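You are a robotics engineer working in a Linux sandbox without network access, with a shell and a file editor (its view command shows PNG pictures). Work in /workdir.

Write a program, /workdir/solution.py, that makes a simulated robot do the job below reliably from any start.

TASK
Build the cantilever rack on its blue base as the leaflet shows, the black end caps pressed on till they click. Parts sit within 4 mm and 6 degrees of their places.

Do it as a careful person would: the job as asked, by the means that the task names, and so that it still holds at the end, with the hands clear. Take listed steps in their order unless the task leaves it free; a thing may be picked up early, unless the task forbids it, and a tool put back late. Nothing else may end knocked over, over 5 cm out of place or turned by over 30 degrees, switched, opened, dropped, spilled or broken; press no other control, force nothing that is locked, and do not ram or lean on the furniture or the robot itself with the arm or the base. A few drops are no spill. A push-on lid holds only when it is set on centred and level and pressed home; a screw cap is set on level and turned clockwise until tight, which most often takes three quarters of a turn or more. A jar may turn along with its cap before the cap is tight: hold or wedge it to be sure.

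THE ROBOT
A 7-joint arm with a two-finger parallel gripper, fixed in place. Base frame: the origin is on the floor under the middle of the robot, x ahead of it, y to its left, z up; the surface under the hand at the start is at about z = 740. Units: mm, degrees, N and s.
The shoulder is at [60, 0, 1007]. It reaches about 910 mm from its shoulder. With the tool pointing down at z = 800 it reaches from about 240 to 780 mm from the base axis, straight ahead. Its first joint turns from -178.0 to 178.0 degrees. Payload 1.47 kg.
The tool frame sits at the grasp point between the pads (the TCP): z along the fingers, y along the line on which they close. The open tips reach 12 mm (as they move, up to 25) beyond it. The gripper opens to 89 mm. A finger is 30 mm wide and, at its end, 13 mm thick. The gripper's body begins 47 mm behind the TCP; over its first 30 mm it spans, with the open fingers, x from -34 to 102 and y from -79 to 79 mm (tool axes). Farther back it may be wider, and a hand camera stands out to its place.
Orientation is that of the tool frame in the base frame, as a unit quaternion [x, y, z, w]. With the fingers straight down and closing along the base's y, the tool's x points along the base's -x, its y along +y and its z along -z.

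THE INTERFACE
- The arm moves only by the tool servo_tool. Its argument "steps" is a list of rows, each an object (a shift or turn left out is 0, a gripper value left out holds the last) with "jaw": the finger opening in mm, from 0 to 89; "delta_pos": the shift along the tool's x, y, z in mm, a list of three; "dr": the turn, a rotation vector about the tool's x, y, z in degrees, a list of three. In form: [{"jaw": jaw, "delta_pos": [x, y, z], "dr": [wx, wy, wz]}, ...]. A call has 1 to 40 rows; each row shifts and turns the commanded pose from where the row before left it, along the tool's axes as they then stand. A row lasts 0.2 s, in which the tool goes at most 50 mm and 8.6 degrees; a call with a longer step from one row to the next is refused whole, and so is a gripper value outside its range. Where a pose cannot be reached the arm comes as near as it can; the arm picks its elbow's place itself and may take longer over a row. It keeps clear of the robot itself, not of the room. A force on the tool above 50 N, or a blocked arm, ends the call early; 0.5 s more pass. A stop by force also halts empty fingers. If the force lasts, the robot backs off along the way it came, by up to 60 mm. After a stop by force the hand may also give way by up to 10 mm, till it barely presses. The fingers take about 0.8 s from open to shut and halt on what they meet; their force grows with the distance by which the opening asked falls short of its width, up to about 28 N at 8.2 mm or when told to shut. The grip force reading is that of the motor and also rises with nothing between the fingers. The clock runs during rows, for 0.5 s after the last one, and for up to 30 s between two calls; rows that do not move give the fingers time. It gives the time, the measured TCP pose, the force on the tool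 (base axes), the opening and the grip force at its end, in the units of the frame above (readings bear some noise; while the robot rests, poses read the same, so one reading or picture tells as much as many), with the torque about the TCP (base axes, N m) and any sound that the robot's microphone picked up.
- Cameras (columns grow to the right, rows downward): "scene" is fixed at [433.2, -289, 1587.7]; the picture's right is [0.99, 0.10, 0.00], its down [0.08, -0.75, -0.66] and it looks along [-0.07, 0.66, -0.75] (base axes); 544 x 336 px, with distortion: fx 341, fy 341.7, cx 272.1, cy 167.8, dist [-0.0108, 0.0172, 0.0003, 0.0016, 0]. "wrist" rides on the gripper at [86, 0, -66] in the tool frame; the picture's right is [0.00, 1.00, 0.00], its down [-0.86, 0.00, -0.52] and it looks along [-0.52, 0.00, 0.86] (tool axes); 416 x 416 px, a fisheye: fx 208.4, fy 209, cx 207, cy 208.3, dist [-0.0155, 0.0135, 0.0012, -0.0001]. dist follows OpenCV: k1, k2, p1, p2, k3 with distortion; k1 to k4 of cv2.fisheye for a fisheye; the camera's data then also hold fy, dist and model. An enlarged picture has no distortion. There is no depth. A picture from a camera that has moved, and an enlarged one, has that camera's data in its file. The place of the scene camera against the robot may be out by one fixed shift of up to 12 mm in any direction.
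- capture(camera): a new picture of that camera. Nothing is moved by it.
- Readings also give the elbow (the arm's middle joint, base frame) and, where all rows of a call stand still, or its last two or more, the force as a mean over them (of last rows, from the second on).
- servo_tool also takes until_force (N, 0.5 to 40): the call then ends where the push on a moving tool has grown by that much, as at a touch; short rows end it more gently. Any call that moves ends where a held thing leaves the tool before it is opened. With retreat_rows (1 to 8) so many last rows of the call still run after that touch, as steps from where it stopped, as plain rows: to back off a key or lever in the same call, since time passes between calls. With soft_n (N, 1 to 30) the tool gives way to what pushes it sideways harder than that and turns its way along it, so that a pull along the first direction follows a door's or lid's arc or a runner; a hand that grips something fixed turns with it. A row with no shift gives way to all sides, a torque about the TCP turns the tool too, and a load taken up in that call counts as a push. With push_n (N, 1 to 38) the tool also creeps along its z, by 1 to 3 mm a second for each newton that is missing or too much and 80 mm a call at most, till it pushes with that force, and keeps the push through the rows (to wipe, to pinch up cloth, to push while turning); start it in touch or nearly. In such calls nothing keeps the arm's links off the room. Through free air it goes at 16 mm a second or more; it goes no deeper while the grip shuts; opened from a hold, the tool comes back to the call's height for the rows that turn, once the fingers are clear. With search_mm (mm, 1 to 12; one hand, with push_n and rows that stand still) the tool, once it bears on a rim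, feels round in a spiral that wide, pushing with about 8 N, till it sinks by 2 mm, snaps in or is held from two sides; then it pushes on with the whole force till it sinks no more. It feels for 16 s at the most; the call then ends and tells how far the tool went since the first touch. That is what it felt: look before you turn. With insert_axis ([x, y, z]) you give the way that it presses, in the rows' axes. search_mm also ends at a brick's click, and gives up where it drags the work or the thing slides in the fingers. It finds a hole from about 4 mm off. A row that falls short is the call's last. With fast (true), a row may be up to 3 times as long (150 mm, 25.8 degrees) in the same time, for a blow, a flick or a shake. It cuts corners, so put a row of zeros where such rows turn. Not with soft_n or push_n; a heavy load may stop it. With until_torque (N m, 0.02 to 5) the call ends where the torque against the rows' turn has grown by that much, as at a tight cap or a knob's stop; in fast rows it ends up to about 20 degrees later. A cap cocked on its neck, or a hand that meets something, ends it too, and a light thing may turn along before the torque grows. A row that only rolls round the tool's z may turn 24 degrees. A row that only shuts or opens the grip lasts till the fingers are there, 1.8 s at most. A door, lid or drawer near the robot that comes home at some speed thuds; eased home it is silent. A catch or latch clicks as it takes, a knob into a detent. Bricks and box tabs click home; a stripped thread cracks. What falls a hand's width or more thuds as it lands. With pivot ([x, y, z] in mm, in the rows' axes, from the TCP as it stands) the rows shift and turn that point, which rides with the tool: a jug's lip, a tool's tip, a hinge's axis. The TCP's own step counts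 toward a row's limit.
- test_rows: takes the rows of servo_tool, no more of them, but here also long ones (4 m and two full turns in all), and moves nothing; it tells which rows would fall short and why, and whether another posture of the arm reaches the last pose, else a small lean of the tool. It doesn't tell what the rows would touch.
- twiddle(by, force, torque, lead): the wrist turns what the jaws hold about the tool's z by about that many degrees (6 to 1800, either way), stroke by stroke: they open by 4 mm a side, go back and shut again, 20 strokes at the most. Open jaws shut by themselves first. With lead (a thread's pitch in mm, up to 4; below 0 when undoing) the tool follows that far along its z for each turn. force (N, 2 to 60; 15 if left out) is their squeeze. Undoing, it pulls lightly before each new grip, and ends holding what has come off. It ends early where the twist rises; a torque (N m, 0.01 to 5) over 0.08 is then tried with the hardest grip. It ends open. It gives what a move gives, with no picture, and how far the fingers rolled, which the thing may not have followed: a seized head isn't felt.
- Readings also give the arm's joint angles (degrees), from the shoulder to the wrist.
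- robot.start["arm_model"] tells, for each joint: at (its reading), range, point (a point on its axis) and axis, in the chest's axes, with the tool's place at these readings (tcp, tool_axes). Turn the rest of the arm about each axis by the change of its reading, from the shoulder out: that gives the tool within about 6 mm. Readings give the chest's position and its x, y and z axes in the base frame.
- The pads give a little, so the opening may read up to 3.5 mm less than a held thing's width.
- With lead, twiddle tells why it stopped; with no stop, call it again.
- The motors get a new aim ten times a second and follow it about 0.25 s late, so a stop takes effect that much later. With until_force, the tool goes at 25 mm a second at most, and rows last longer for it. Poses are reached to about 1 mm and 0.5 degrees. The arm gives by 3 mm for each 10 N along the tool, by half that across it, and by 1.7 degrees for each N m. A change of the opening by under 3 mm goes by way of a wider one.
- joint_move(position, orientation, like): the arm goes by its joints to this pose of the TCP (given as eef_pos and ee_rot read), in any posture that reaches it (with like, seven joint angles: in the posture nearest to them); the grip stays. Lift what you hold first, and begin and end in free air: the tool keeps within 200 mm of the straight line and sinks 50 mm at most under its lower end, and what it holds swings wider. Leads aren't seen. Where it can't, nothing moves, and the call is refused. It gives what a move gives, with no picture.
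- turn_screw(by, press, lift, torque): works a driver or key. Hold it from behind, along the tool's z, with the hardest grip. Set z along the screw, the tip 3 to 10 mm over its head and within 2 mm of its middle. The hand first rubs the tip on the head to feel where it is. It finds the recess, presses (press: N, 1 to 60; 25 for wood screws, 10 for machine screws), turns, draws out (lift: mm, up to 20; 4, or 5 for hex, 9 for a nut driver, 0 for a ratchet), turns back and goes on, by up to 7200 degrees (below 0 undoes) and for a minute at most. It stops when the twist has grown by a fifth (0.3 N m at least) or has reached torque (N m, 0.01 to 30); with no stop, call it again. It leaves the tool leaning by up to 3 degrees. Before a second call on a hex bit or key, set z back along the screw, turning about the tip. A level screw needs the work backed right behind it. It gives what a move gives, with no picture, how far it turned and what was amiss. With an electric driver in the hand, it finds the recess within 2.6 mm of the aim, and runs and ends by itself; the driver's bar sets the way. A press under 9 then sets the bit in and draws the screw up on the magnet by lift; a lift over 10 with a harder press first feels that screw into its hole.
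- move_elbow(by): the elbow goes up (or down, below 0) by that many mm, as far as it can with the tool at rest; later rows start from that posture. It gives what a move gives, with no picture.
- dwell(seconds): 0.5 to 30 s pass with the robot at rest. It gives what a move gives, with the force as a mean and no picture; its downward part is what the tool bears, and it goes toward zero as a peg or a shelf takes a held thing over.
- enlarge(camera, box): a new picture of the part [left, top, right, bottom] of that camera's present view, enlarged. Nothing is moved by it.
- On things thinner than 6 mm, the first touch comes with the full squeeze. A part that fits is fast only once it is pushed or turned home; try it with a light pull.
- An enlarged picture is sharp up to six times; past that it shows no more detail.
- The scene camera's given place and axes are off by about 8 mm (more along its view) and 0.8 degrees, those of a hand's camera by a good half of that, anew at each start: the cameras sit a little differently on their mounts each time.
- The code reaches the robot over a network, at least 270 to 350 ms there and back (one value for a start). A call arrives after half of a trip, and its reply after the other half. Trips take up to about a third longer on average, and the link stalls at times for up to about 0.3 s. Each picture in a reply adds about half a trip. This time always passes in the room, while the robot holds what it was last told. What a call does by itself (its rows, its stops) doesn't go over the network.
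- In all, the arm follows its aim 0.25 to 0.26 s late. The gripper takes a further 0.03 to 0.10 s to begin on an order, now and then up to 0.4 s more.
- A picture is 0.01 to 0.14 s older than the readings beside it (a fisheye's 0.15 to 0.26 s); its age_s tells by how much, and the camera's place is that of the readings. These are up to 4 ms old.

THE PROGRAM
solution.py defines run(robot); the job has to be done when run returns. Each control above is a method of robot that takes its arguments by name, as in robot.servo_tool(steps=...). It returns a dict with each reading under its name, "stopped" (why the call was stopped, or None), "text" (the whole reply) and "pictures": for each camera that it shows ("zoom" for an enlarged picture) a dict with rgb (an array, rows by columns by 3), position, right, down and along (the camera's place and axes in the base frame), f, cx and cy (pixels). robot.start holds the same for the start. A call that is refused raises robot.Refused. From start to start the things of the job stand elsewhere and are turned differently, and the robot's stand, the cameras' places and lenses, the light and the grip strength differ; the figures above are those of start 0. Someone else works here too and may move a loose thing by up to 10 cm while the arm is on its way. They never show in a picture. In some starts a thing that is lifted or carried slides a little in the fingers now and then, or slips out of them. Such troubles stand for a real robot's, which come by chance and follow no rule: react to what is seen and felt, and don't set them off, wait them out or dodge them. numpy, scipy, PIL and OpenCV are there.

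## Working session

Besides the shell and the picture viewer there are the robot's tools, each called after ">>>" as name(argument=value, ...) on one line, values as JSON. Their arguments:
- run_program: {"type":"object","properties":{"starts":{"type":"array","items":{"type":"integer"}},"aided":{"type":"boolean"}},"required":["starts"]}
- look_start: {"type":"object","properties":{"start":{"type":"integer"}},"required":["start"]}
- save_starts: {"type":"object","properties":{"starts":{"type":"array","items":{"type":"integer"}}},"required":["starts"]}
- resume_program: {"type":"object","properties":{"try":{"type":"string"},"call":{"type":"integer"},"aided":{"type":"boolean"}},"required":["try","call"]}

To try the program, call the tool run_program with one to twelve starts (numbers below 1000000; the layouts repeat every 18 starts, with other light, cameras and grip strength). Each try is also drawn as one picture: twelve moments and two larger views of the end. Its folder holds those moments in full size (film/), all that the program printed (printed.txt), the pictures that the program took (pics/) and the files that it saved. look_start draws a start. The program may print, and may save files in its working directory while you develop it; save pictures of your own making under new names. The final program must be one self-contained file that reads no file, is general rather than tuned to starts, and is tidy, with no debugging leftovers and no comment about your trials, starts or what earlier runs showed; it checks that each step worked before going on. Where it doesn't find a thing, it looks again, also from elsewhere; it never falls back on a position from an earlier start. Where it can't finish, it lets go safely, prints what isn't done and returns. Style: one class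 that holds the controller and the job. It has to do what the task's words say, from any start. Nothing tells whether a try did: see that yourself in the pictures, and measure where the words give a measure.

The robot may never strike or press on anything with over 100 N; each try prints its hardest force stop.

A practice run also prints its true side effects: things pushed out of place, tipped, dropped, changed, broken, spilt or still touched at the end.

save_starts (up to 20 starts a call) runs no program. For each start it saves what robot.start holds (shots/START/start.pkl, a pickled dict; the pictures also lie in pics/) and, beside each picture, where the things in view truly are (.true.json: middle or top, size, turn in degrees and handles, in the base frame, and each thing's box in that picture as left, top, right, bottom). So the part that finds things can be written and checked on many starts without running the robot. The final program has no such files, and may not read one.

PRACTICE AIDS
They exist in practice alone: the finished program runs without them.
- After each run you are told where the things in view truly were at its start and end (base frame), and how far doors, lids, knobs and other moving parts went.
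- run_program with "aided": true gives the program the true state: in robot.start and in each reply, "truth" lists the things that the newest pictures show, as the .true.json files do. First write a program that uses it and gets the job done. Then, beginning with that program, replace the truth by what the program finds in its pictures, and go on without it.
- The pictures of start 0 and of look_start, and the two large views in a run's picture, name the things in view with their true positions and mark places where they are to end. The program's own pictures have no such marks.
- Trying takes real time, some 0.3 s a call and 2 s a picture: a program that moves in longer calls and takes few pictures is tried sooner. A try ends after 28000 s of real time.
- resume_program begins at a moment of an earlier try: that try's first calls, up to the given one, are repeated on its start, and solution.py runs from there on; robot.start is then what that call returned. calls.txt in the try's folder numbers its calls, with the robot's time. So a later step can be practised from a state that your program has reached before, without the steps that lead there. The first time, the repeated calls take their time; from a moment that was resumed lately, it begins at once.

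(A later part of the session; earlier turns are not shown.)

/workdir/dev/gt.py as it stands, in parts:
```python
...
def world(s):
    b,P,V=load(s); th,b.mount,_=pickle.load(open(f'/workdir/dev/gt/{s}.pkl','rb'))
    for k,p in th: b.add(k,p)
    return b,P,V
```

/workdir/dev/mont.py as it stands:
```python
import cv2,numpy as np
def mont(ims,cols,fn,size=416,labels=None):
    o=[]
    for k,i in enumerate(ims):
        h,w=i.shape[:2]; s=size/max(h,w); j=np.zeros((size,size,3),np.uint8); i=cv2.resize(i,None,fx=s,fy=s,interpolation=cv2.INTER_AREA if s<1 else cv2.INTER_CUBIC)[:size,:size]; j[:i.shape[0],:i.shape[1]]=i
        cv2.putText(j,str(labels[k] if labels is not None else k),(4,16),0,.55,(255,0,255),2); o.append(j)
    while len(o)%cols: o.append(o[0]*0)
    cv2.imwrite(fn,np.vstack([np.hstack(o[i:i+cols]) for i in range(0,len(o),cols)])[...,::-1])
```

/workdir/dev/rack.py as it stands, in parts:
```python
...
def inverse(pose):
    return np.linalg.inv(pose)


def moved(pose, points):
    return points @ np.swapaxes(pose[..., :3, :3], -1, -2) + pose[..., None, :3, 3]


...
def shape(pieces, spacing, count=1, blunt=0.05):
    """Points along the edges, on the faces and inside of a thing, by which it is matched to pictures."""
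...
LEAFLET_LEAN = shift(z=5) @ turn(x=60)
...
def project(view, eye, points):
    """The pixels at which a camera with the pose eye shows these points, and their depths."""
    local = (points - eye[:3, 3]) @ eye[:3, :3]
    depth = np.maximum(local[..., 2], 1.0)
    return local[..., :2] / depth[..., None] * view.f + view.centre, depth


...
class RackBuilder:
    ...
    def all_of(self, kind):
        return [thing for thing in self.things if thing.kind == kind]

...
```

```bash
cd /workdir/dev/src; cat j_act.py
```

```text
    # ------------------------------------------------------------ measuring

    def outline_of(self, thing, margin):
        """Points round a thing that a picture of it has to take in."""
        return (moved(thing.pose, SHAPES[thing.kind].edge[::5])[:, None] + margin * CORNERS).reshape(-1, 3)

    def confirm(self, thing, views):
        """Fit a loose part anew to these close views, and tell whether each of them shows it there."""
        kind = thing.kind
        sights = self.sights(views, kind, thing.pose, thing)
        labels = self.unclaimed(views, SHAPES[kind].colours[0], thing)
        pose = self.appraise(kind, thing.pose, sights, labels, (6, 4), thing).pose
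        best = self.best_variant(kind, pose, sights, labels, thing)
        pose = best.pose
        if kind in ('upright', 'pin', 'cap') and abs(pose[2, 2]) > 0.995:
            pose = frame(position=pose[:3, 3]) @ turn(*np.degrees(np.cross(pose[:3, 2], UP * np.sign(pose[2, 2])))) @ frame(pose[:3, :3])
            pose = self.fit(kind, pose, sights, (2, 1.5), firmness((3, 3, 3, 0.01, 0.01, 5)))[0]
        if kind == 'pin':
            pose = pose @ turn(z=-difference(thing.pose, pose)[5])
        area, right, _ = self.coverage(kind, pose, sights, labels).T
        LOG('confirm', kind, difference(thing.pose, pose), round(best.share, 2), right / (area + 1), TRUTH(kind, pose))
        strict = 0.6 if any(np.linalg.norm(spot - pose[:3, 3]) < 8 for spot in self.rejected) else 1
        if best.share < 0.45 * strict or (right < 0.55 * strict * area - 20).any():
            self.rejected.append(thing.pose[:3, 3])
            return False
        thing.pose = pose
        return True

    def refine_near(self, spot, views, *without):
        """Correct the poses of what lies close to a spot, where these views show it well."""
        for thing in self.things:
            boxes = thing.pose @ SHAPES[thing.kind].boxes
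            if thing not in without and not thing.slot and thing.kind != 'leaflet' and box_distance(spot[None], boxes).min() < 55:
                sights = self.sights(views, thing.kind, thing.pose, thing)
                holds = FLAT if thing.kind not in PARTS else firmness((1, 1, 1, 1, 1, 1))
                pose, share = self.fit(thing.kind, thing.pose, sights, (4, 3, 2), holds)
                if share > 0.6 and len(sights) > 1:
                    thing.pose = pose

    def measure_grip(self, beside=np.zeros((0, 3))):
        """Picture the held part and fit how it sits between the pads; gives the view, and whether it has slid."""
        kind, form = self.held.kind, SHAPES[self.held.kind]
        view = self.photograph(np.vstack([self.outline_of(self.held, 14), beside]))
        eye = view.tool @ self.mount
        votes = np.float32(VOTES[form.colours[0]])
        votes[[OTHER, WOOD, BLACK]] = -0.2, -0.2, 1 if kind == 'cap' else -0.1
        votes = votes[view.label]
        votes[outline_mask(view, eye, view.hand[:-2], 0) & (view.label == BLACK)] = 0 if kind == 'cap' else -0.3
        maps = [*edge_maps(view), votes, np.float32(~outline_mask(view, eye, view.hand[-2:], 2))]

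        def climb(slides, stages, price):
            for spread, count, tolerance in stages:
                children = np.repeat(slides, count, axis=0)
                slides = np.vstack([np.zeros(4), slides, self.random.normal(children, spread)])
                merits = grip_merits(form, view, inverse(self.mount) @ slid(self.firm_grip, slides), maps, tolerance)
                merits -= price * np.linalg.norm(slides * (1, 3, 1, 0.7), axis=1)
                slides = slides[np.argsort(-merits)[:20]]
            return slides[0], merits.max()

        def refine(grip):
            holds = firmness((0.4, 0.3, 0.4, 0.3, 0.3, 0.3), inverse(grip) @ PINCH)
            sights = self.sights([view], kind, view.tool @ grip, self.held)
            pose, share = self.fit(kind, view.tool @ grip, sights, (2, 1.5), holds)
            return inverse(view.tool) @ pose, share

        _, firm = climb(np.zeros((1, 4)), [((0.6, 0.3, 0.6, 0.4), 100, 0.3)], 0.03)
        slide, merit = climb(np.outer((-35, -12, 0, 12, 35), (0, 0, 0, 1)),
                             [((6, 0, 6, 9), 400, 1.8), ((1.5, 0.2, 1.5, 1.5), 30, 0.9),
                              ((0.7, 0.2, 0.7, 0.7), 30, 0.3), ((0.4, 0.2, 0.4, 0.4), 20, 0.3)], 0.008)
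        has_slid = merit > firm + 0.13 and np.linalg.norm(slide) > 2.5
        grip, share = refine(self.firm_grip)
        if has_slid:
            new_grip, new_share = refine(slid(self.firm_grip, slide[None])[0])
            LOG('shares', round(share, 2), round(new_share, 2))
            has_slid = kind != 'upright' or (np.linalg.norm(slide) > 5 and new_share > max(share + 0.1, 0.55))
        if has_slid:
            self.firm_grip, grip, share = slid(self.firm_grip, slide[None])[0], new_grip, new_share
        self.grip = grip if share > 0.45 else self.firm_grip
        self.carry_along()
        LOG('grip', kind, 'SLID' * int(has_slid), slide, '%.2f %.2f %.2f' % (firm, merit, share), TRUTH(kind, self.held.pose, view.tool))
        return view, has_slid

    def move_in_rack(self, thing, pose):
        """Give a part of the rack a new pose, and move along all that it bears."""
        slots = [slot for step in self.steps[1:] for slot in step if slot.part and slot.part is not thing]
        offsets = [inverse(seat_of(slot)) @ slot.part.pose for slot in slots]
        thing.pose = pose
        for slot, offset in zip(slots, offsets):
            slot.part.pose = seat_of(slot) @ offset

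    def measure_bearers(self, slot, views):
        """Correct the poses of the parts that bear a place, and tell whether they are seen about where they were."""
        seen = False
        for thing in [bearer.part for bearer, _ in slot.seats]:
            sights = self.sights(views, thing.kind, thing.pose, thing)
            pose, share = self.fit(thing.kind, thing.pose, sights, (4, 3, 2, 1.5), rack_play(thing.kind))
            LOG('bearer', thing.kind, difference(thing.pose, pose), round(share, 2), TRUTH(thing.kind, pose))
            if share > 0.4:
                self.move_in_rack(thing, pose)
                seen = True
        return seen

    # ------------------------------------------------------------ handling

    def opening(self, tool, width, *without):
        """The widest of a few openings at which the fingers have room at this pose."""
        gaps = np.minimum(width + np.array([24, 16, PLAY]), WIDE_OPEN)
        room = clearance(tool @ np.array([fingers(gap) for gap in gaps]), self.obstacles(*without), 5)
        return gaps[np.argmax(room >= min(room[-1], 4))]

    def trim(self, tool, point):
        """Bring the hand to this pose more closely than one move does, above all this point of its frame."""
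        for left in (3, 2, 1, 0):
            error = (tool - self.tool)[:3] @ np.r_[point, 1]
            twist = difference(self.tool, tool)[3:]
            if (np.linalg.norm(error) < 1.2 - 0.15 * left and np.abs(twist).max() < 0.7 - 0.12 * left) or not left:
                break
            self.glide(shift(*0.75 * error) @ self.tool @ shift(*point) @ turn(*0.75 * twist) @ shift(*-point))
        LOG('trim', 3 - left, error, twist)

    def take(self, move):
        """Look at the part from two sides and pick it up; or only note where it is, if it isn't as it was."""
        site, thing = move.site, move.site.thing
        before, tool = thing.pose, site.pose @ move.grasp
        thing.tries += 0.25
        self.set_jaw(self.opening(tool, move.width + site.askew, thing) if move.width > 0 else 0)
        views = self.look(before[:3, 3], SHAPES[thing.kind].reach + 20, [Record(tool=standoff(tool))],
                          distances=(230, 300, 380), leans=(28, 40), near=move.joints)
        if self.is_gone(thing, views, 1):
            return self.forget(thing)
        try:
            self.go(standoff(tool), move.joints)
        except Stuck:
            self.failed[thing.kind].append(inverse(thing.pose) @ tool)
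            raise
        views.append(self.photograph(self.outline_of(thing, 15)))
        if not self.confirm(thing, views):
            return self.forget(thing)
        change = difference(before, thing.pose)
        site.pose = thing.pose @ inverse(before) @ site.pose
        tool = site.pose @ move.grasp
        self.refine_near(tool[:3, 3], views, thing)
        cramped = np.isinf(self.access([site], move.grasp[None], np.array([move.width]))[0][0])
        if np.linalg.norm(change[:3]) > 5 or np.linalg.norm(change[3:]) > 8 or (cramped and thing.tries % 1 < 0.5):
            return None
        return self.grasp(thing, tool, move) if move.width > 0 else self.push(thing, tool, site.way[1])

    def push(self, thing, tool, stroke):
        """Set the shut fingertips behind a part and push it along the table."""
        self.pushes += 1
        if not self.glide(tool @ shift(z=-40), tool, until_force=6)['stopped']:
            self.glide(shift(*stroke) @ tool, pace=5, until_force=8)
        thing.pose = shift(*(self.tool - tool)[:2, 3]) @ thing.pose
        self.glide(shift(*-3 * unit(stroke)) @ self.tool, shift(*-3 * unit(stroke) + 60 * UP) @ self.tool, pace=15)
        self.forget(thing)

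    def grasp(self, thing, tool, move):
        """Go in to a part, shut the fingers on it and lift it."""
        thing.tries += 1
        self.failed[thing.kind].append(inverse(thing.pose) @ tool)
        try:
            self.glide(tool @ shift(z=-40), tool, until_force=8)
            if np.linalg.norm(difference(self.tool, tool)[:3]) > 5:
                raise Stuck(f'the fingers met something on their way to the {thing.kind}')
            self.trim(tool, np.zeros(3))
            miss = difference(self.tool, tool)
            gap = self.set_jaw(0)['finger_gap']
            LOG('took', miss, gap, self.reading['gripper_force'])
            if gap < 3:
                self.rejected.append(thing.pose[:3, 3])
                self.forget(thing)
            if not -3.5 < gap - move.width < 2 + move.site.askew:
                raise Stuck(f'the fingers shut at {gap:.0f} mm on the {thing.kind}')
            self.held, self.width = thing, move.width
            self.grip = self.firm_grip = shift(miss[0], 0, miss[2]) @ turn(y=miss[4]) @ inverse(move.grasp)
            if self.glide(shift(z=30) @ self.tool, until_force=16)['stopped']:
                self.glide(tool, until_force=8)
                raise Stuck(f'the {thing.kind} is caught')
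        except Stuck:
            self.let_go(move.width + move.site.askew, thing)
            raise
        thing.tries = 0
        self.glide(shift(z=30) @ self.tool, until_force=16)
        self.measure_grip()

    def let_go(self, width, thing):
        """Open the fingers and draw the hand back."""
        self.held = None
        self.set_jaw(self.opening(self.tool, width, thing))
        self.glide(self.tool @ shift(z=-40), standoff(self.tool), pace=20)

    def set_down(self, move):
        """Stand or lay the held part on the table."""
        thing, pose = self.held, move.site.pose
        self.go(shift(z=60) @ pose @ inverse(self.grip), move.joints)
        if self.measure_grip()[1]:
            return
        tool = pose @ inverse(self.grip)
        self.check(self.glide(shift(z=25) @ tool, pace=20))
        self.glide(shift(z=-5) @ tool, pace=3, until_force=3)
        LOG('down', difference(pose, thing.pose), self.reading['force'])
        thing.pose, thing.tries, thing.stays = shift(*(thing.pose - pose)[:2, 3]) @ pose, 0, True
        self.errands = [errand for errand in self.errands if errand is not thing]
        self.let_go(self.width, thing)
        if move.site.cost >= DROP:
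            self.forget(thing)

    def put_away(self):
        """Set the held part down in a way in which it rests well, or else as it is held."""
        kind = self.held.kind
        move = self.plan(kind, [], [], self.stations(kind) + self.drops(self.held))
        if not move:
            raise Stuck(f'there is no room to set the {kind} down')
        self.set_down(move)

    def fit_in(self, move):
        """Feed the held part into its place, or draw it back if it doesn't go home."""
        thing, slot = self.held, move.site.slot
        kind, same = thing.kind, inverse(seat_of(slot)) @ move.site.pose
        slot.misses += 1
        self.go(shift(*move.site.way[0]) @ move.site.pose @ inverse(self.grip), move.joints)
        view, has_slid = self.measure_grip(moved(move.site.pose, SHAPES[kind].corners))
        if has_slid:
            slot.misses -= 1
            return
        if not self.measure_bearers(slot, [view]) and slot.misses % 2:
            self.inspect()
            return
        seat = seat_of(slot) @ same
        tools = [shift(*offset) @ seat @ inverse(self.grip) for offset in way_in(kind, seat)]
        self.check(self.glide(*tools[:2], pace=12))
        self.trim(tools[1], moved(self.grip @ inverse(same), np.array([TIPS[kind]]))[0])
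        if not self.feed(seat):
            thing.tries += 1
            self.glide(tools[1], pace=6, until_force=20)
            self.glide(*tools[1::-1], pace=12)
            raise Stuck(f'the {kind} did not go home')
        thing.slot, slot.part, thing.pose = slot, thing, seat @ inverse(same)
        self.failed[kind].clear()
        self.let_go(self.width, thing)
        if 'pop' in self.heard.split('snap')[-1]:
            self.unseat(thing)
        elif not self.is_seated(thing, [self.photograph(self.outline_of(thing, 20))]):
            self.examine(thing)

    def feed(self, seat):
        """Push the held part from the mouth of its place to its seat, feeling for the way where it catches."""
        kind, down = self.held.kind, -seat[:3, 2]
        axis = (down @ self.tool[:3, :3]).tolist()

        def short():
            return moved(inverse(seat) @ self.held.pose - np.eye(4), SHAPES[kind].corners)[:, 2].max()

        self.heard = ''
        for force in (7, 12, 18):
            reply = self.glide(shift(*down * (short() + 11)) @ self.tool, pace=4, until_force=force)
            LOG('in', difference(seat, self.held.pose), self.reading['force'], str(reply['stopped'])[:18], self.heard)
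            before = short()
            if before > 4.5 and reply['stopped'] and 'snap' not in self.heard:
                self.call('servo_tool', steps=[{}] * 3, push_n=12, search_mm=4 if before > DEPTHS[kind] - 6 else 2,
                          insert_axis=axis)
                LOG('felt', difference(seat, self.held.pose), self.reading['force'], str(self.reading['stopped'])[:70], self.heard)
            if 'snap' in self.heard if kind == 'cap' else reply['stopped'] and short() < 4.5:
                return True
            if not reply['stopped'] or short() > max(before - 3, 4.5):
                return kind == 'upright' and reply['stopped'] and short() < 20
        return False
```

```bash
cd /workdir/dev/src; cat k_job.py; cat ../t_plan.py; cat ../devrun.py
```

```text
    # ------------------------------------------------------------ keeping track

    def is_gone(self, thing, views, least):
        """Whether so many of these views show the spot of a thing well, and most of those show it bare."""
        area, right, _ = self.coverage(thing.kind, thing.pose, self.sights(views, thing.kind, thing.pose, thing)).T
        well = area > 0.1 * SHAPES[thing.kind].area.sum()
        return well.sum() >= least and (right < 0.3 * area)[well].mean() > 0.5

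    def is_seated(self, thing, views):
        """Whether these views show a part of the rack at its seat."""
        kind, seat = thing.kind, seat_of(thing.slot)
        sights = self.sights(views, kind, thing.pose, thing)
        pose, share = self.fit(kind, thing.pose, sights, (4, 3, 2), rack_play(kind))
        area, right, _ = self.coverage(kind, pose, sights).T
        off = difference(seat, pose)
        LOG('seated', kind, off, round(share, 2), right / (area + 1), TRUTH(kind, pose))
        return share > 0.4 and (right > 0.5 * area + 20).any() and np.linalg.norm(off[:3]) < 3.5

    def unseat(self, thing):
        LOG('UNSEAT', thing.kind)
        thing.slot.part = thing.slot = None

    def examine(self, thing):
        """Look closely at a part of the rack; strike it off if it is gone, and loosen it if it stands proud."""
        kind, seat = thing.kind, seat_of(thing.slot)
        views = self.look_round(seat[:3, 3], SHAPES[kind].reach + 35, 3, distances=(240, 320, 400), leans=(35, 50, 65))
        if any(bearer is thing.slot for other in self.rack() for bearer, _ in other.slot.seats):
            return
        sights = self.sights(views, kind, seat, thing)
        labels = self.unclaimed(views, SHAPES[kind].colours[0], thing)
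        fits = [self.appraise(kind, seat @ shift(z=rise), sights, labels, (4, 3, 2), thing)
                for rise in np.arange(0, DEPTHS[kind] + 4, 5)]
        best = max(fits, key=lambda fit: fit.score)
        off = difference(seat, best.pose)
        LOG('examine', kind, off, round(best.share, 2), best.sound, TRUTH(kind, best.pose))
        if best.sound and best.share > 0.5 and np.linalg.norm(off[:3]) > 4:
            thing.pose = best.pose
            self.unseat(thing)
        elif not best.sound and self.is_gone(thing, views, 2):
            self.forget(thing)

    def inspect(self):
        """Look the rack over from three sides, find it anew if it has been moved, and examine what looks amiss."""
        base, rack = self.steps[0][0].part, self.rack()
        views = self.look_round(base.pose[:3, 3] + 110 * UP, 260, 3, distances=(440, 520), leans=(36, 48))
        labels = self.unclaimed(views, BLUE, base)
        best = None
        for poses in ([base.pose], None):
            if not (best and best.sound and best.share > 0.6):
                fits = [self.appraise('base', pose, self.sights(views, 'base', pose, *rack), labels, (12, 8, 5, 3, 2))
                        for pose in poses or self.flat_poses(views, self.unclaimed(views, BLUE, *rack), 'base')]
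                best = max(fits + [best] * bool(best), key=lambda fit: fit.score * fit.sound)
        LOG('inspect', difference(base.pose, best.pose), round(best.share, 2), best.sound, TRUTH('base', best.pose))
        if best.sound and np.linalg.norm(difference(base.pose, best.pose)) > 1.5:
            self.move_in_rack(base, best.pose)
        for thing in rack[::-1]:
            if thing is not base and not self.is_seated(thing, views):
                self.examine(thing)

    def missing(self):
        return [kind for kind in PARTS if len(self.all_of(kind)) < SHAPES[kind].count]

    def update(self, views):
        """Strike off what these views show to be gone, and find in them what is missing; gives the unclear spots."""
        self.things = [thing for thing in self.things
                       if thing.slot or thing is self.held or thing.kind == 'leaflet' or not self.is_gone(thing, views, 2)]
        self.find_holders(views)
        for slot in self.open_slots():
            if slot.kind in self.missing():
                self.find_in_place(views, slot)
        unclear = [(kind, spot) for heights in (np.arange(6, 62, 7), np.arange(66, 280, 10))
                   for kind in self.missing() for spot in self.find(views, kind, heights)]
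        self.find_holders(views)
        return unclear

    def find_in_place(self, views, slot):
        """A part that slipped out over its place may have dropped into it."""
        kind, seat = slot.kind, seat_of(slot)
        labels = self.unclaimed(views, SHAPES[kind].colours[0])
        fit = self.appraise(kind, seat, self.sights(views, kind, seat), labels, (4, 3, 2))
        if fit.sound and fit.share > 0.5:
            thing = self.add(kind, fit.pose)
            if kind != 'cap' and np.linalg.norm(difference(seat, fit.pose)[:3]) < 3:
                thing.slot, slot.part, thing.pose = slot, thing, seat

    def search(self, spot, reach=210):
        """Look round a spot where things may have changed."""
        spot = np.r_[spot[:2], TABLE_Z + 30]
        self.update(self.look_round(spot, reach, 3, distances=(300 + reach / 2, 380 + reach / 2)))
        LOG('search', spot, self.missing())

    def look_everywhere(self):
        self.surveys += 1
        self.rejected = []
        self.take_stock(self.survey(self.overview(*azimuth(self.table.top[:3, 3]) + np.array([-22, 22])), True))

    def overview(self, *headings):
        """Wide pictures from high up, in these directions."""
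        return [view for heading in sorted(headings, key=lambda angle: abs(angle - self.joints[0]))
                for view in self.look(np.r_[SHOULDER[:2], TABLE_Z] + 540 * turn(z=heading)[:3, 0], 900,
                                      distances=(620, 660), leans=(6, 14, 22))]

    def patches(self, wide, everywhere):
        """The middles of a few patches that cover the table where the wide views show things, or everywhere."""
        painted = np.isin(np.arange(CLAIMED + 1), (BLUE, GREEN, ORANGE, YELLOW, BLACK, WOOD))
        busy = self.likelihood(wide, self.unclaimed(wide, GREY), painted, *self.over_table([12]))[..., 0] > 0.3
        cells = self.table.cells
        usable = (self.table.inset > 22) & (radius(cells) < 860)
        for leaflet in self.all_of('leaflet'):
            usable &= box_distance(cells.reshape(-1, 3), leaflet.pose @ LEAFLET_BACK).min(1).reshape(usable.shape) > 25
        todo = np.float32(usable * (busy + 0.02 * everywhere))
        middles = []
        while len(middles) < 10 and todo.sum() > 3:
            i, j = np.unravel_index((cv2.GaussianBlur(todo, (0, 0), 85 / CELL) * usable).argmax(), todo.shape)
            covered = np.linalg.norm(cells - cells[i, j], axis=2) < 175
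            if todo[covered].sum() < 3:
                break
            middles.append(cells[i, j])
            todo[covered] = 0
        return middles

    def survey(self, wide, everywhere):
        """Picture the table patch by patch, from three sides each."""
        way = np.sign(azimuth(self.table.top[:3, 3]) - self.joints[0] + 0.01)
        return [view for middle in sorted(self.patches(wide, everywhere), key=lambda middle: way * azimuth(middle))
                for view in self.look_round(middle + 30 * UP, 215, 3, distances=(420, 480))]

    def take_stock(self, views):
        """Find what is missing in these views, and look more closely at the spots that they leave unclear."""
        visited = []
        for kind, spot in self.update(views):
            if kind in self.missing() and len(visited) < 5 and all(np.linalg.norm((spot - other)[:2]) > 70 for other in visited):
                visited.append(spot)
                self.search(spot, 150)
        LOG('stock', self.missing(), [(t.kind, t.pose[:3, 3].round(), TRUTH(t.kind, t.pose)) for t in self.all_of('cap')])

    def explore(self):
        """Find the table and all that stands on it, keeping above everything until that is done."""
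        self.glide(shift(z=max(1120 - self.tool[2, 3], 10)) @ self.tool)
        wide = self.overview(azimuth(self.tool[:3, 3]))
        self.map_table(wide)
        wide += self.overview(*azimuth(self.table.top[:3, 3]) + np.array([-22, 22]))
        self.map_table(wide)
        self.find_leaflet(wide)
        views, base = [], None
        while not base:
            if len(views) > 45:
                raise Stuck('the base is not in sight')
            views += self.survey(wide, bool(views))
            self.find_leaflet(wide + views)
            base = self.place_base(views)
        for roll in (90, -90):
            views += self.look(base.pose[:3, 3], 150, views[-1:], distances=(380, 460), rolls=(roll,))
        base.pose = self.calibrate(base.pose, views, (6, 4, 3, 2, 2))
        base.slot, self.steps[0][0].part = self.steps[0][0], base
        LOG('mount', difference(CAMERA, self.mount), TRUTH('base', base.pose))
        self.map_table(wide + views)
        self.take_stock(views)
        if 'upright' in self.missing():
            self.look_everywhere()
        self.reserved = np.zeros((0, 4, 4))

    # ------------------------------------------------------------ the job

    def open_slots(self):
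        """The places of the leaflet's first unfinished step that are still empty."""
        return next(filter(None, ([slot for slot in step if not slot.part] for step in self.steps)), [])

    def finished_rack(self, kind='cap'):
        """The boxes of the parts that are still to come, up to the last one of this kind."""
        slots = [slot for step in self.steps for slot in step]
        last = max(k for k, slot in enumerate(slots) if slot.kind == kind)
        return np.concatenate([np.zeros((0, 4, 4))]
                              + [seat_of(slot) @ SHAPES[slot.kind].boxes for slot in slots[:last + 1] if not slot.part])

    def is_cut_off(self, thing):
        """Whether a part would be hard to take once the rack has grown as far as it will have by then."""
        thing.judged = True
        things, reserved = self.things, self.reserved
        stations = self.stations(thing.kind)
        self.things = [other for other in things if other is thing or other not in self.loose()]
        self.reserved = self.finished_rack(thing.kind)
        move = self.plan(thing.kind, self.sources(thing, False), [], stations)
        self.things, self.reserved = things, reserved
        return not move or move.cost > 20

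    def blocker(self, boxes, planner):
        """The loose part near these boxes that has to go, along with any nearer ones, before there is a plan."""
        things = self.things
        gaps = {other: clearance((other.pose @ SHAPES[other.kind].boxes)[None], boxes, 300)[0] - 100 * (other.kind == 'upright')
                for other in self.loose() if not other.stays and other not in self.errands}
        try:
            for other in sorted(gaps, key=gaps.get)[:5]:
                self.things = [thing for thing in self.things if thing is not other]
                if gaps[other] < 80 and planner():
                    return other
            return None
        finally:
            self.things = things

    def run_errand(self, thing):
        """Make a move towards having this part lie in the open: take it, or push it, or see to what blocks it."""
        for planner in (lambda: self.plan_aside(thing), lambda: self.plan_push(thing)):
            move = planner()
            SHOW(move)
            if move:
                return self.take(move)
            other = self.blocker(thing.pose @ SHAPES[thing.kind].boxes, planner)
            if other:
                return self.errands.append(other)
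        thing.stays = True
        return self.errands.pop()

    def fetch(self, slots):
        """Make a move towards having a part for one of these places in the hand, and tell whether there was one."""
        kind = slots[0].kind
        things = self.loose(kind)

        def planner():
            return self.plan_from(self.loose(kind), self.stations(kind), self.goals(slots))

        move = planner()
        SHOW(move)
        if move:
            self.take(move)
            return True
        errand = next((thing for thing in things if not thing.stays), None)
        if things and not errand:
            errand = self.blocker(np.concatenate([seat_of(slot) @ SHAPES[kind].boxes for slot in slots]), planner)
        if errand:
            self.errands.append(errand)
        elif self.surveys < 3:
            self.things = [thing for thing in self.things if thing not in self.loose()]
            self.look_everywhere()
        else:
            return False
        return True

    def advance(self):
        """Make the next move of the job, and tell whether there was one."""
        slots = self.open_slots()
        self.errands = [thing for thing in self.errands if thing in self.things]
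        for thing in self.loose():
            if not thing.judged and not self.held and not self.doubts and self.is_cut_off(thing):
                LOG('errand', thing.kind, thing.pose[:3, 3])
                self.errands.insert(0, thing)
        kind = slots[0].kind if slots else None
        if self.held:
            wanted = self.held.kind == kind and self.held not in self.errands
            move = wanted and self.plan(kind, [], self.stations(kind), self.goals(slots))
            SHOW(move)
            if not move:
                self.put_away()
            elif move.site.slot:
                self.fit_in(move)
            else:
                self.set_down(move)
        elif self.doubts:
            self.search(self.doubts.pop())
        elif not slots:
            self.inspect()
            return bool(self.open_slots())
        elif self.errands:
            self.run_errand(self.errands[-1])
        else:
            return self.fetch(slots)
        return True

    def build(self):
        troubles = 0
        for _ in range(250):
            try:
                if troubles > 25 or not self.advance():
                    break
            except Stuck as trouble:
                LOG('STUCK', trouble)
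                troubles += 1
        LOG('END', [slot.kind for slot in self.open_slots()])

    def finish(self):
        """Set down what is still held, and take the hand up and away."""
        for step in [self.put_away] * 3 + [lambda: self.overview(self.joints[0])]:
            try:
                if self.held or step != self.put_away:
                    step()
            except (Stuck, self.robot.Refused) as trouble:
                print(f'Trouble: {trouble}.')

    def run(self):
        try:
            self.explore()
            self.build()
        except (Stuck, self.robot.Refused) as trouble:
            print(f'Trouble: {trouble}.')
        self.finish()
        left = [slot.kind for step in self.steps[1:] for slot in step if not slot.part]
        print(f"Not done. Still to be fitted: {', '.join(left)}." if left else 'The rack is built.')


def run(robot):
    RackBuilder(robot).run()
from gt import *
import os
class Sim(RackBuilder):
    def take(s,m):
        if m.width<0:
            t=m.site.thing; s.out.append('PUSH %s %s by %s [%.0f] %s'%(t.kind,t.pose[:2,3].round(),m.site.way[1][:2].round(),m.cost,desc(m))); t.pose=s.lowered(t.kind,shift(*m.site.way[1])@t.pose,t); s.pushes+=1; t.judged=t.stays=False; s.errands=[e for e in s.errands if e is not t]; return
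        s.held=m.site.thing; s.grip=inverse(m.grasp); s.width=m.width; s.held.pose=m.site.pose
        s.out.append('%s%s%s[%.0f] %s'%('*' if s.held in s.errands else '',s.held.kind[:3],' ASKEW' if m.site.askew else '',m.cost,desc(m)))
    def set_down(s,m):
        t=s.held; s.held=None; t.pose=m.site.pose; t.stays=True; s.errands=[e for e in s.errands if e is not t]; s.out[-1]+=' %s%s |'%(desc(m),' DROP'*(m.site.cost>=DROP)); s.n+=1
    def fit_in(s,m):
        t=s.held; s.held=None; t.slot=m.site.slot; t.slot.part=t; t.pose=seat_of(t.slot); s.out[-1]+=' '+desc(m)
    def inspect(s): return True
    def look_everywhere(s): 1/0
    def shove(s,thing,move):
        s.out.append('NUDGE %s %s'%(thing.kind,(move.pose-thing.pose)[:2,3].round())); thing.pose=move.pose; thing.tries+=1
def tabled(s,cls=Sim):
    b=cls(Fake()); th,b.mount,_=pickle.load(open(f'/workdir/dev/gt/{s}.pkl','rb'))
    b.table=pickle.load(open(f'/workdir/dev/gt/table{s}.pkl','rb')); b.reserved=np.zeros((0,4,4))
    for k,p in th:
        if k=='cap': p=levelled(p)@shift(z=9.5)
        b.add(k,p)
    B=b.all_of('base')[0]; B.slot=b.steps[0][0]; B.slot.part=B; b.out=[]; b.n=0; b.surveys=9
    return b
def desc(m):
    T=m.site.pose@m.grasp
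    return '%d°'%np.degrees(np.arccos(-T[2,2]))
def sim(s):
    b=tabled(s); t0=time.time(); rack.LOG=lambda *a:0; b.t0=t0; adv=b.advance; b.advance=lambda:time.time()-t0<400 and adv(); b.build(); pickle.dump({k:v for k,v in b.__dict__.items() if k not in ('robot','advance')},open(f'/tmp/end{s%18}.pkl','wb')); left=b.open_slots()
    print('L%d %.0fs regrasps %d '%(s%18,time.time()-t0,b.n),'; '.join(o for o in b.out if VERB or 'PUSH' in o or 'ASKEW' in o or o[0]=='*' or float(o.split('[')[1].split(']')[0])>LIM),
          'FAIL %s %s'%(left[0].kind,[t.pose[:3,3].astype(int).tolist() for t in b.loose(left[0].kind)]) if left else '',flush=True)
VERB=os.environ.get('V'); LIM=float(os.environ.get('LIM',22))
if __name__=='__main__':
    from multiprocessing import Pool
    with Pool(int(os.environ.get('J',2))) as p: p.map(sim,list(map(int,sys.argv[1:])),1)
"""Helpers for development runs."""
import sys,os,re,pickle,time,traceback
import rack
from rack import *
from spy import *
np.set_printoptions(suppress=True,precision=1,linewidth=200)
def start_no(): return int(re.search(r'start(\d+)',os.getcwd()).group(1))
def snap(s,b):
    os.makedirs('snap',exist_ok=True)
    d={k:v for k,v in b.__dict__.items() if k not in ('robot','views') and not callable(v)}; d['reading']={k:v for k,v in b.reading.items() if k not in ('pictures','truth')}
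    pickle.dump(d,open('snap/%04d.pkl'%(len(s.log)+s.first),'wb'))
def restore(b,run,call):
    b.__dict__.update(pickle.load(open('/workdir/runs/%s/snap/%04d.pkl'%(run,call),'rb')))
class TimeUp(Exception): pass
def setup(robot,limit=2400):
    LOGF=open('log.txt','w')
    s=Spy(robot); s.first=0; b=s.b=RackBuilder(s)
    adv=b.advance
    def advance(*a):
        snap(s,b)
        if time.time()-s.t0>limit: raise TimeUp
        return adv(*a)
    b.advance=advance
    def log(*a): print('%d %ds'%(len(s.log),time.time()-s.t0),*[np.array(x) if isinstance(x,list) and x and isinstance(x[0],float) else x for x in a],file=LOGF,flush=True)
    def truth(kind,pose,tool=None):
        c=[x for x in s.truth or [] if x['name'].endswith(kind)]
        if not c: return ''
        p=pose[:3,3]+(31*UP if kind=='base' else 0); t=min(c,key=lambda x:np.linalg.norm(x['centre']-p))
        if np.linalg.norm(t['centre']-p)>60: return 'T?'
        e=(p-t['centre'])@(np.eye(3) if tool is None else tool[:3,:3])
        return 'T%s tilt %.0f/%.0f'%(e.round(1),np.degrees(np.arccos(np.clip(pose[2,2],-1,1))),t['tilt'])+('' if tool is None else ' G%s'%((t['centre']-tool[:3,3])@tool[:3,:3]).round(0))
    def show(m):
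        if m: log('plan',m.site.slot and m.site.slot.kind or m.site.thing and m.site.thing.kind or 'down',round(m.cost,1),m.site.pose[:3,3].round(),m.grasp[:3,3].round(),m.grasp[:3,2],m.joints.round(),'ASKEW'*bool(m.site.askew))
    rack.TRUTH=truth; rack.SHOW=show; rack.LOG=s.note=log; return s,b
def quick(b):
    g=45+(start_no()-45)%18; th=pickle.load(open(f'/workdir/dev/gt/{g}.pkl','rb'))[0]; b.table=pickle.load(open(f'/workdir/dev/gt/table{g}.pkl','rb'))
    for k,p in th: b.add(k,levelled(p)@shift(z=9.5) if k=='cap' else p)
    b.glide(shift(z=max(1120-b.tool[2,3],10))@b.tool); b.reserved=np.zeros((0,4,4))
    base=b.all_of('base')[0]; V=[]
    for roll in (0,90,-90,0): V+=b.look(base.pose[:3,3],150,V,distances=(380,460),rolls=(roll,))
    base.pose=b.calibrate(base.pose,V,(12,10,8,6,4,3,2,2)); base.slot=b.steps[0][0]; base.slot.part=base
    rack.LOG('mount',difference(CAMERA,b.mount))
```

```bash
cd /workdir/dev; export OMP_NUM_THREADS=1 OPENBLAS_NUM_THREADS=1; cat spy.py top.py why.py; time python3 t_plan.py 56 59 60 62 57 58 61 2>&1 | cut -c1-900
```

```text
"""Recording proxy for development runs."""
import pickle,time,traceback,numpy as np
KNOWN={'hardest press of base, trunk or arm so far','stopped','text','time','eef_pos','ee_rot','force','moment','finger_gap','gripper_force','joint angles','elbow',"joints allow a turn about the tool's z of",'chest position','chest axes','pictures','mean force','the tool went since the first touch'}
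class Spy:
    def __init__(s,robot):
        s._r=robot; s.note=print; s.b=None; s.Refused=robot.Refused; s.start=dict(robot.start); s.start.pop('truth',None); s.log=[]; s.pics=[]; s.gap=robot.start.get('finger_gap',88); s.truth=robot.start.get('truth'); s.t0=time.time(); s.c0=time.process_time()
    def __getattr__(s,name):
        def f(**k):
            if s.pics and 'things' not in s.pics[-1] and s.b: s.pics[-1].update(things=[(t.kind,t.pose.copy(),t is s.b.held,bool(t.slot)) for t in s.b.things],mount=s.b.mount,grey=s.b.greys[-1])
            try: r=getattr(s._r,name)(**k)
            except s.Refused as e:
                s.log.append(dict(call=name,args=k,refused=str(e))); s.note('REFUSED',len(s.log),name,str(e)[:80],np.round(k.get('like',0))); raise
            r=dict(r); t=r.pop('truth',None); s.truth=t or s.truth; s.gap=r.get('finger_gap',s.gap)
            s.log.append(dict({a:b for a,b in r.items() if a!='pictures'},call=name,args=k,truth=t))
            odd=[k for k in r if k not in KNOWN and not k.startswith('stopped in row') and 'of its own' not in k]
            if odd: s.note('ODD',{k:r[k] for k in odd})
            if name=='enlarge': s.pics.append(dict(r['pictures']['zoom'],gap=s.gap,call=len(s.log),truth=t))
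            return r
        return f
    def save(s): pickle.dump((s.pics,s.log),open('data.pkl','wb'))
from gt import *
def endstate(L,cls=RackBuilder):
    b=cls(Fake()); b.__dict__.update(pickle.load(open(f'/tmp/end{L}.pkl','rb'))); return b
def top(b,centre=None,half=230,n=430,extra=()):
    k=b.open_slots(); k=k[0].kind if k else None; T=b.loose(k)
    c=centre if centre is not None else T[0].pose[:3,3] if T else b.things[0].pose[:3,3]
    im=np.full((n,n,3),235,np.uint8); sc=n/2/half
    pix=lambda p:np.int32(np.c_[n/2+(p[:,0]-c[0])*sc,n/2-(p[:,1]-c[1])*sc])
    cv2.polylines(im,[pix(moved(b.table.top,CORNERS[[0,2,6,4]]))],True,(0,0,0))
    for r in (300,500,700,800): cv2.circle(im,tuple(pix(SHOULDER[None])[0].tolist()),int(r*sc),(200,200,255))
    B,C=b.scenery(); B=np.concatenate([B,[POLE,COLUMN]]); C=np.r_[C,OTHER,OTHER]
    for j in np.argsort(moved(B,CORNERS)[:,:,2].max(1)):
        h=cv2.convexHull(pix(moved(B[j],CORNERS))); cv2.fillConvexPoly(im,h,PAL[C[j]].tolist()); cv2.polylines(im,[h],True,(60,60,60))
    for t in T: cv2.circle(im,tuple(pix(t.pose[None,:3,3])[0].tolist()),int((SHAPES[t.kind].reach+5)*sc),(255,0,255)); print(t.kind,t.pose[:3,3].round(),t.pose[2,:3].round(2),'r',int(radius(t.pose[:3,3])))
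    for bx in extra: cv2.polylines(im,[cv2.convexHull(pix(moved(bx,CORNERS)))],True,(255,0,0))
    return im
if __name__=='__main__':
    I=[]
    for L in sys.argv[1:]:
        print('L',L,end=' '); im=top(endstate(L)); cv2.putText(im,L,(5,20),0,.7,(0,0,0),2); I.append(im)
    I+=[0*I[0]]*(-len(I)%3)
    cv2.imwrite('/tmp/m.png',np.vstack([np.hstack(I[k:k+3]) for k in range(0,len(I),3)])[...,::-1])
from top import *
from collections import Counter
def why(b,t,askew=False):
    G,W,Tc,Q=GRASPS[t.kind]; S=b.sources(t,askew); basic=b.basic_costs(S,G,W,Tc); i,j=np.nonzero(np.isfinite(basic))
    tools=np.array([S[k].pose for k in i])@G[j]; obs=np.concatenate([b.obstacles(t),[GROUND]])
    f=np.array([fingers(w+PLAY+S[k].askew,PLAY+S[k].askew) for k,w in zip(i,W[j])])
    gf=clearance(tools[:,None]@f,obs,6); gh=clearance(tools[:,None]@HAND,obs,16); J,c=postures(tools); ga=b.arm_space(J,20)
    cost,_=b.access([S[k] for k in i],G[j],W[j])
    print(t.kind,'src cost',S[0].cost,'basic',len(i),'fingers',(gf>1.2).sum(),'hand',(gh>2).sum(),'both',((gf>1.2)&(gh>2)).sum(),'+ik',((gf>1.2)&(gh>2)&np.isfinite(c)).sum(),'+arm',((gf>1.2)&(gh>2)&np.isfinite(c)&(ga>12)).sum(),'access',np.isfinite(cost).sum(),'best finger gap',np.sort(gf[(gh>2)&np.isfinite(c)&(ga>12)])[::-1][:3])
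    m=b.plan(t.kind,S,[],b.stations(t.kind)); print('   to a station:',m and round(m.cost,1))
if __name__=='__main__':
  for L in sys.argv[1:]:
    b=endstate(L); print('L',L)
    for t in b.loose(b.open_slots()[0].kind):
        why(b,t); th=b.things; b.things=[x for x in th if not x.slot or x.kind=='base']; print('  without rack:',end=''); why(b,t); b.things=th
L2 76s regrasps 8  *arm[9] 0° 0° |; *arm[15] 0° 0° |; *upr[4] 14° 75° |; PUSH pin [491. 114.] by [-81.  47.] [0] 19° 
L6 49s regrasps 3  *pin[28] 0° 0° | FAIL pin [[626, 612, 747]]
L5 146s regrasps 6  *upr[4] 59° 60° |; *pin[3] 30° 29° |; *tie[5] 29° 60° |; *cap[2] 0° 0° | FAIL arm [[-54, 490, 757]]
L3 39s regrasps 5  *tie[6] 15° 75° |; arm[29] 30° 60° | FAIL cap []
L8 72s regrasps 5  *upr[8] 10° 74° |; *arm ASKEW[15] 45° 45° |; PUSH arm [555. 379.] by [34.  0.] [0] 19°; *arm[2] 9° 0° | FAIL pin [[537, 343, 746]]
L4 28s regrasps 5  tie[24] 0° 90° | 
L7 25s regrasps 5  *arm[5] 30° 30° | 
real	3m44.884s
user	6m48.744s
sys	0m19.269s
```

```bash
cd /workdir/dev; export OMP_NUM_THREADS=1 OPENBLAS_NUM_THREADS=1; python3 top.py 5 6 8; python3 why.py 5 6 8; cat gt.py | head -40; cat t12.py
```

```text
L 5 arm [-54. 490. 758.] [0.71 0.25 0.66] r 503
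L 6 pin [627. 612. 747.] [-0.47  0.88  0.  ] r 834
L 8 pin [537. 344. 747.] [-0.91  0.41 -0.  ] r 587
L 5
arm src cost 0 basic 240 fingers 32 hand 151 both 24 +ik 6 +arm 6 access 0 best finger gap [4.17 4.17 4.06]
   to a station: None
  without rack:arm src cost 0 basic 240 fingers 32 hand 151 both 24 +ik 6 +arm 6 access 0 best finger gap [4.17 4.17 4.06]
   to a station: None
L 6
pin src cost 25 basic 34 fingers 0 hand 0 both 0 +ik 0 +arm 0 access 0 best finger gap []
   to a station: None
  without rack:pin src cost 25 basic 34 fingers 0 hand 0 both 0 +ik 0 +arm 0 access 0 best finger gap []
   to a station: None
L 8
pin src cost 0 basic 34 fingers 0 hand 0 both 0 +ik 0 +arm 0 access 0 best finger gap []
   to a station: None
  without rack:pin src cost 0 basic 34 fingers 0 hand 34 both 0 +ik 0 +arm 0 access 0 best finger gap [-10.95 -10.95 -11.72]
   to a station: None
from dv import *
def data(s):
    f=[x for x in glob.glob(f'/workdir/runs/*_start{s}/data.pkl')]
    return pickle.load(open(sorted(f)[0],'rb'))
def load(s):
    P,L=data(s); b=RackBuilder(Fake()); b.grey=0; V=[b.make_view(p,88.8) for p in P]; return b,P,V
def cands(t):
    if t['tilt']==0: return [frame(turn(z=t['yaw'])[:3,:3],t['centre'])]
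    out=[]; bb=CORNERS*t['size']/2
    for c in np.arange(0,360,2):
        R0=(turn(y=t['tilt'])@turn(z=c))[:3,:3]
        if abs(np.ptp((bb@R0.T)[:,2])-np.ptp(t['foot_top_z']))>2.5: continue
        for a in ([t['yaw']-np.degrees(np.arctan2(R0[1,0],R0[0,0]))] if abs(R0[2,0])<.9 else range(0,360,4)):
            p=frame(turn(z=a)[:3,:3]@R0,t['centre'])
            if moved(p,SHAPES[t['kind']].corners)[:,2].min()>736 or t['centre'][2]<748: out.append(p)
    return out
def make(s):
    b,P,V=load(s); T=truth(s); b.map_table(V[:3])
    t=[t for t in T if t['kind']=='base'][0]; base=b.add('base',shift(*t['centre'][:2],740)@turn(z=t['yaw']))
    b.calibrate(V[3:],[base],(10,6,4,3,2,2,2))
    for t in T:
        if t['kind']=='base': continue
        C=cands(t); S=b.sights(b.best_views(V[3:],np.array(t['centre']),6),np.array(t['centre']),SHAPES[t['kind']].reach)
        if not C: print(s,'no cand',t); continue
        sc=np.array([b.coverage(t['kind'],p,S[:4])[:,2].sum() for p in C])
        F=[b.fit(t['kind'],C[k],S,(4,3,2),firmness((.15,.15,.15,.5,.5,.5))) for k in np.argsort(-sc)[:6]]
        p,sh=max(F,key=lambda f:f[1]*(1+max(0,b.coverage(t['kind'],f[0],S)[:,2].sum())))
        x=b.add(t['kind'],p); x.share=sh
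    for g in (('arm holder',),('tie holder','upright holder','pin holder'),('tie',),('cap',),('arm',),('pin',)): b.find(V[3:],*g)
    print(s,s%18,difference(CAMERA,b.mount),[(x.kind,float(round(x.share,2))) for x in b.things if getattr(x,'share',1)<.55],*compare(b,s),flush=True)
    pickle.dump(([(x.kind,x.pose) for x in b.things],b.mount,b.grey),open(f'/workdir/dev/gt/{s}.pkl','wb'))
if __name__=='__main__':
    from multiprocessing import Pool
    with Pool(2) as p: p.map(make,list(map(int,sys.argv[1:])),1)
def world(s):
    b,P,V=load(s); th,b.mount,_=pickle.load(open(f'/workdir/dev/gt/{s}.pkl','rb'))
    for k,p in th: b.add(k,p)
    return b,P,V
from why import *
import t_plan
for s,kind,xy in ((56,'arm',(192,577)),(59,'arm',(-54,490)),(60,'pin',(626,612))):
    b=t_plan.tabled(s); t=min(b.all_of(kind),key=lambda t:np.linalg.norm(t.pose[:2,3]-xy)); print('L',s%18,'cut',b.is_cut_off(t)); why(b,t)
    t0=time.time(); m=b.plan_push(t); print('push',m and (m.site.way[1],m.cost),time.time()-t0)
    near=[(o.kind,o.pose[:3,3].round(),clearance((o.pose@SHAPES[o.kind].boxes)[None],t.pose@SHAPES[kind].boxes,99)[0].round(1)) for o in b.things if o is not t]; print([n for n in near if n[2]<50], clearance((t.pose@SHAPES[kind].boxes)[None],b.all_of('leaflet')[0].pose@LEAFLET_BACK,99))
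b=endstate(8); why(b,b.loose('arm')[0]); print([ (t.kind,t.pose[:3,3].round()) for t in b.loose()])
```

View /tmp/m.png

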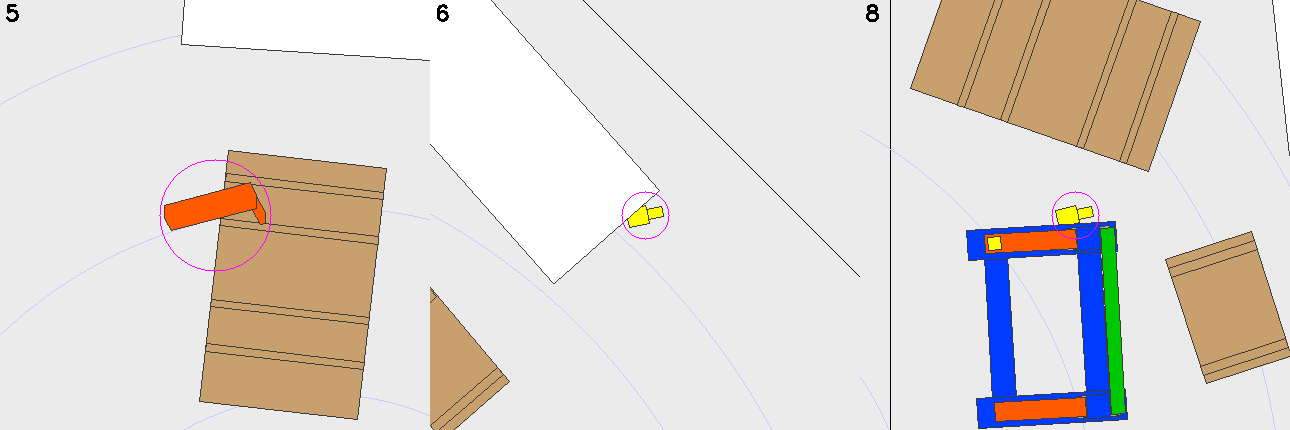

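```bash
cd /workdir/dev; export OMP_NUM_THREADS=1 OPENBLAS_NUM_THREADS=1; cat dv.py | head -50; cat t_see.py; cat > t13.py <<'E'
from gt import *
I=[]
for s in (60,50,47):
    b,P,V=world(s); L=b.all_of('leaflet')[0].pose; F=L@inverse(LEAFLET_LEAN)
    best=[]
    for p,v in zip(P,V):
        eye=v.tool@b.mount; loc=moved(inverse(F),eye[None,:3,3])[0]
        for side in (-1,1):
            q=moved(F,np.array([[210*side,100,20.]])); px,d=project(v,eye,q)
            if (px>60).all() and (px<np.array(v.label.shape[::-1])-60).all() and d[0]>20: best.append(((loc[0]*side-210)/d[0],p,v,px[0],d[0],side))
    best.sort(key=lambda x:-x[0])
    for sc,p,v,px,d,side in best[:2]:
        print(s,round(sc,2),side,d,v.f); r=v.f*170/d; k=240/r
        im=cv2.warpAffine(p['rgb'],np.array([[k,0,240-k*px[0]],[0,k,240-k*px[1]]]),(480,480),flags=cv2.INTER_CUBIC)
        eye=v.tool@b.mount
        for q in moved(F,np.array([[210*side,y,0.] for y in range(0,201,50)])).tolist()+moved(L,np.array([[210*side,y,0.] for y in (0,100,200,297)])).tolist():
            c=(project(v,eye,np.array([q]))[0][0]-px)*k+240; cv2.circle(im,(int(c[0]),int(c[1])),2,(255,0,0),-1)
        I.append(im)
I+=[0*I[0]]*(-len(I)%3)
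cv2.imwrite('/tmp/m.png',np.vstack([np.hstack(I[k:k+3]) for k in range(0,len(I),3)])[...,::-1])
E
python3 t13.py
```

```text
import sys,pickle,time,json,glob; sys.path.insert(0,'/workdir/dev')
from rack import *
import rack
from mont import mont
np.set_printoptions(suppress=True,precision=2,linewidth=170)
PAL=np.array([[170,170,170],[0,60,255],[0,200,0],[255,90,0],[255,255,0],[0,0,0],[200,160,110],[90,0,90],[255,255,255],[0,255,255],[255,0,255]],np.uint8)
def truth(L):
    th={}
    for f in sorted(glob.glob(f'/workdir/shots/{L%18}/pics/*.true.json')):
        for t in json.load(open(f))['things']: th[(t['name'],tuple(t['centre']))]=t
    return [dict(t,kind=t['name'].split()[-1]) for t in th.values()]
def overlay(b,view,rgb,z=2,things=None):
    im=cv2.resize(rgb,None,fx=z,fy=z,interpolation=cv2.INTER_CUBIC)
    for t in things or b.things:
        S=b.sights([view],t.kind,t.pose,t); L=inverse(t.pose)
        if not S: continue
        (v,eye,boxes,cols),=S
        pts,out,off,found,g,_=match_edges(SHAPES[t.kind],L@eye,view,2,(L@boxes,cols))
        for u,f in zip(project(view,L@eye,pts)[0],found&(abs(off)<.5+.7*g)):
            cv2.circle(im,(int(((u[0]+.5)*z-.5)*8),int(((u[1]+.5)*z-.5)*8)),8,(0,255,255) if f else (255,0,255),-1,cv2.LINE_AA,3)
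    return im
def compare(b,L):
    out=[]
    for t in truth(L):
        c=[x for x in b.all_of(t['kind'])]
        if not c: out.append(t['kind']+':none'); continue
        ctr=lambda x:(x.pose@[0,0,31 if x.kind=='base' else 0,1])[:3]
        x=min(c,key=lambda x:np.linalg.norm(ctr(x)-t['centre'])); d=np.linalg.norm(ctr(x)-t['centre']); tilt=np.degrees(np.arccos(np.clip(x.pose[2,2],-1,1)))
        if d>2.2 or abs(tilt-t['tilt'])>5: out.append('%s@%s d%.1f tilt %d/%d'%(t['kind'],[int(v) for v in t['centre']],d,tilt,t['tilt']))
    miss={k:s.count-len(b.all_of(k)) for k,s in SHAPES.items() if len(b.all_of(k))!=s.count}
    return miss,out
class Fake: start=dict(ee_rot=[0,1,0,0],eef_pos=[0,0,0],finger_gap=88.8)
from gt import *
def diff(b,s):
    th=pickle.load(open(f'/workdir/dev/gt/{45+(s-45)%18}.pkl','rb'))[0]; out=[]
    for k,p in th:
        if k not in ('arm','tie','upright','pin'): continue
        c=b.all_of(k)
        if not c: continue
        x=min(c,key=lambda x:np.linalg.norm(x.pose[:3,3]-p[:3,3])); d=difference(p,x.pose); a=np.linalg.norm(d[3:]) if k!='pin' else np.degrees(np.arccos(min(1,p[:3,2]@x.pose[:3,2])))
        if np.linalg.norm(d[:3])>3.5 or a>9: out.append('%s@%s d%.0f a%.0f'%(k,p[:3,3].astype(int).tolist(),np.linalg.norm(d[:3]),a))
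    return {k:f.count-len(b.all_of(k)) for k,f in SHAPES.items() if len(b.all_of(k))!=f.count},out
def see(s,dbg=None):
    b,P,V=load(s); t=time.time()
    b.map_table(V[:3]); b.find_leaflet(V[:21]); B=b.place_base(V[3:21])
    if not B: print(s,'no base'); return b,P,V
    B.pose=b.calibrate(B.pose,V[3:],(6,4,3,2,2)); b.map_table(V); B.slot=b.steps[0][0]; B.slot.part=B
    un=b.update(V[3:])
    print(s,'L%d'%(s%18),int(time.time()-t),*diff(b,s),[(*t.pose[:3,3].astype(int).tolist(),int(np.degrees(np.arccos(t.pose[2,2])))) for t in b.all_of('cap')],'unclear',[u[:2].astype(int).tolist() for u in un],flush=True)
    pickle.dump(([(x.kind,x.pose) for x in b.things],b.mount,b.table),open(f'/tmp/w{s}.pkl','wb'))
    return b,P,V
def one(s): see(s)
if __name__=='__main__':
    from multiprocessing import Pool
    with Pool(2) as p: p.map(one,list(map(int,sys.argv[1:])),1)
60 0.59 1 473.0920363860701 243.4
60 0.37 1 504.5853130592101 97.0
50 0.58 1 486.9893594598155 244.5
50 0.48 1 601.2099427666408 97.0
47 0.48 1 482.05963913612607 246.9
47 0.37 1 421.94209751388695 227.9
```

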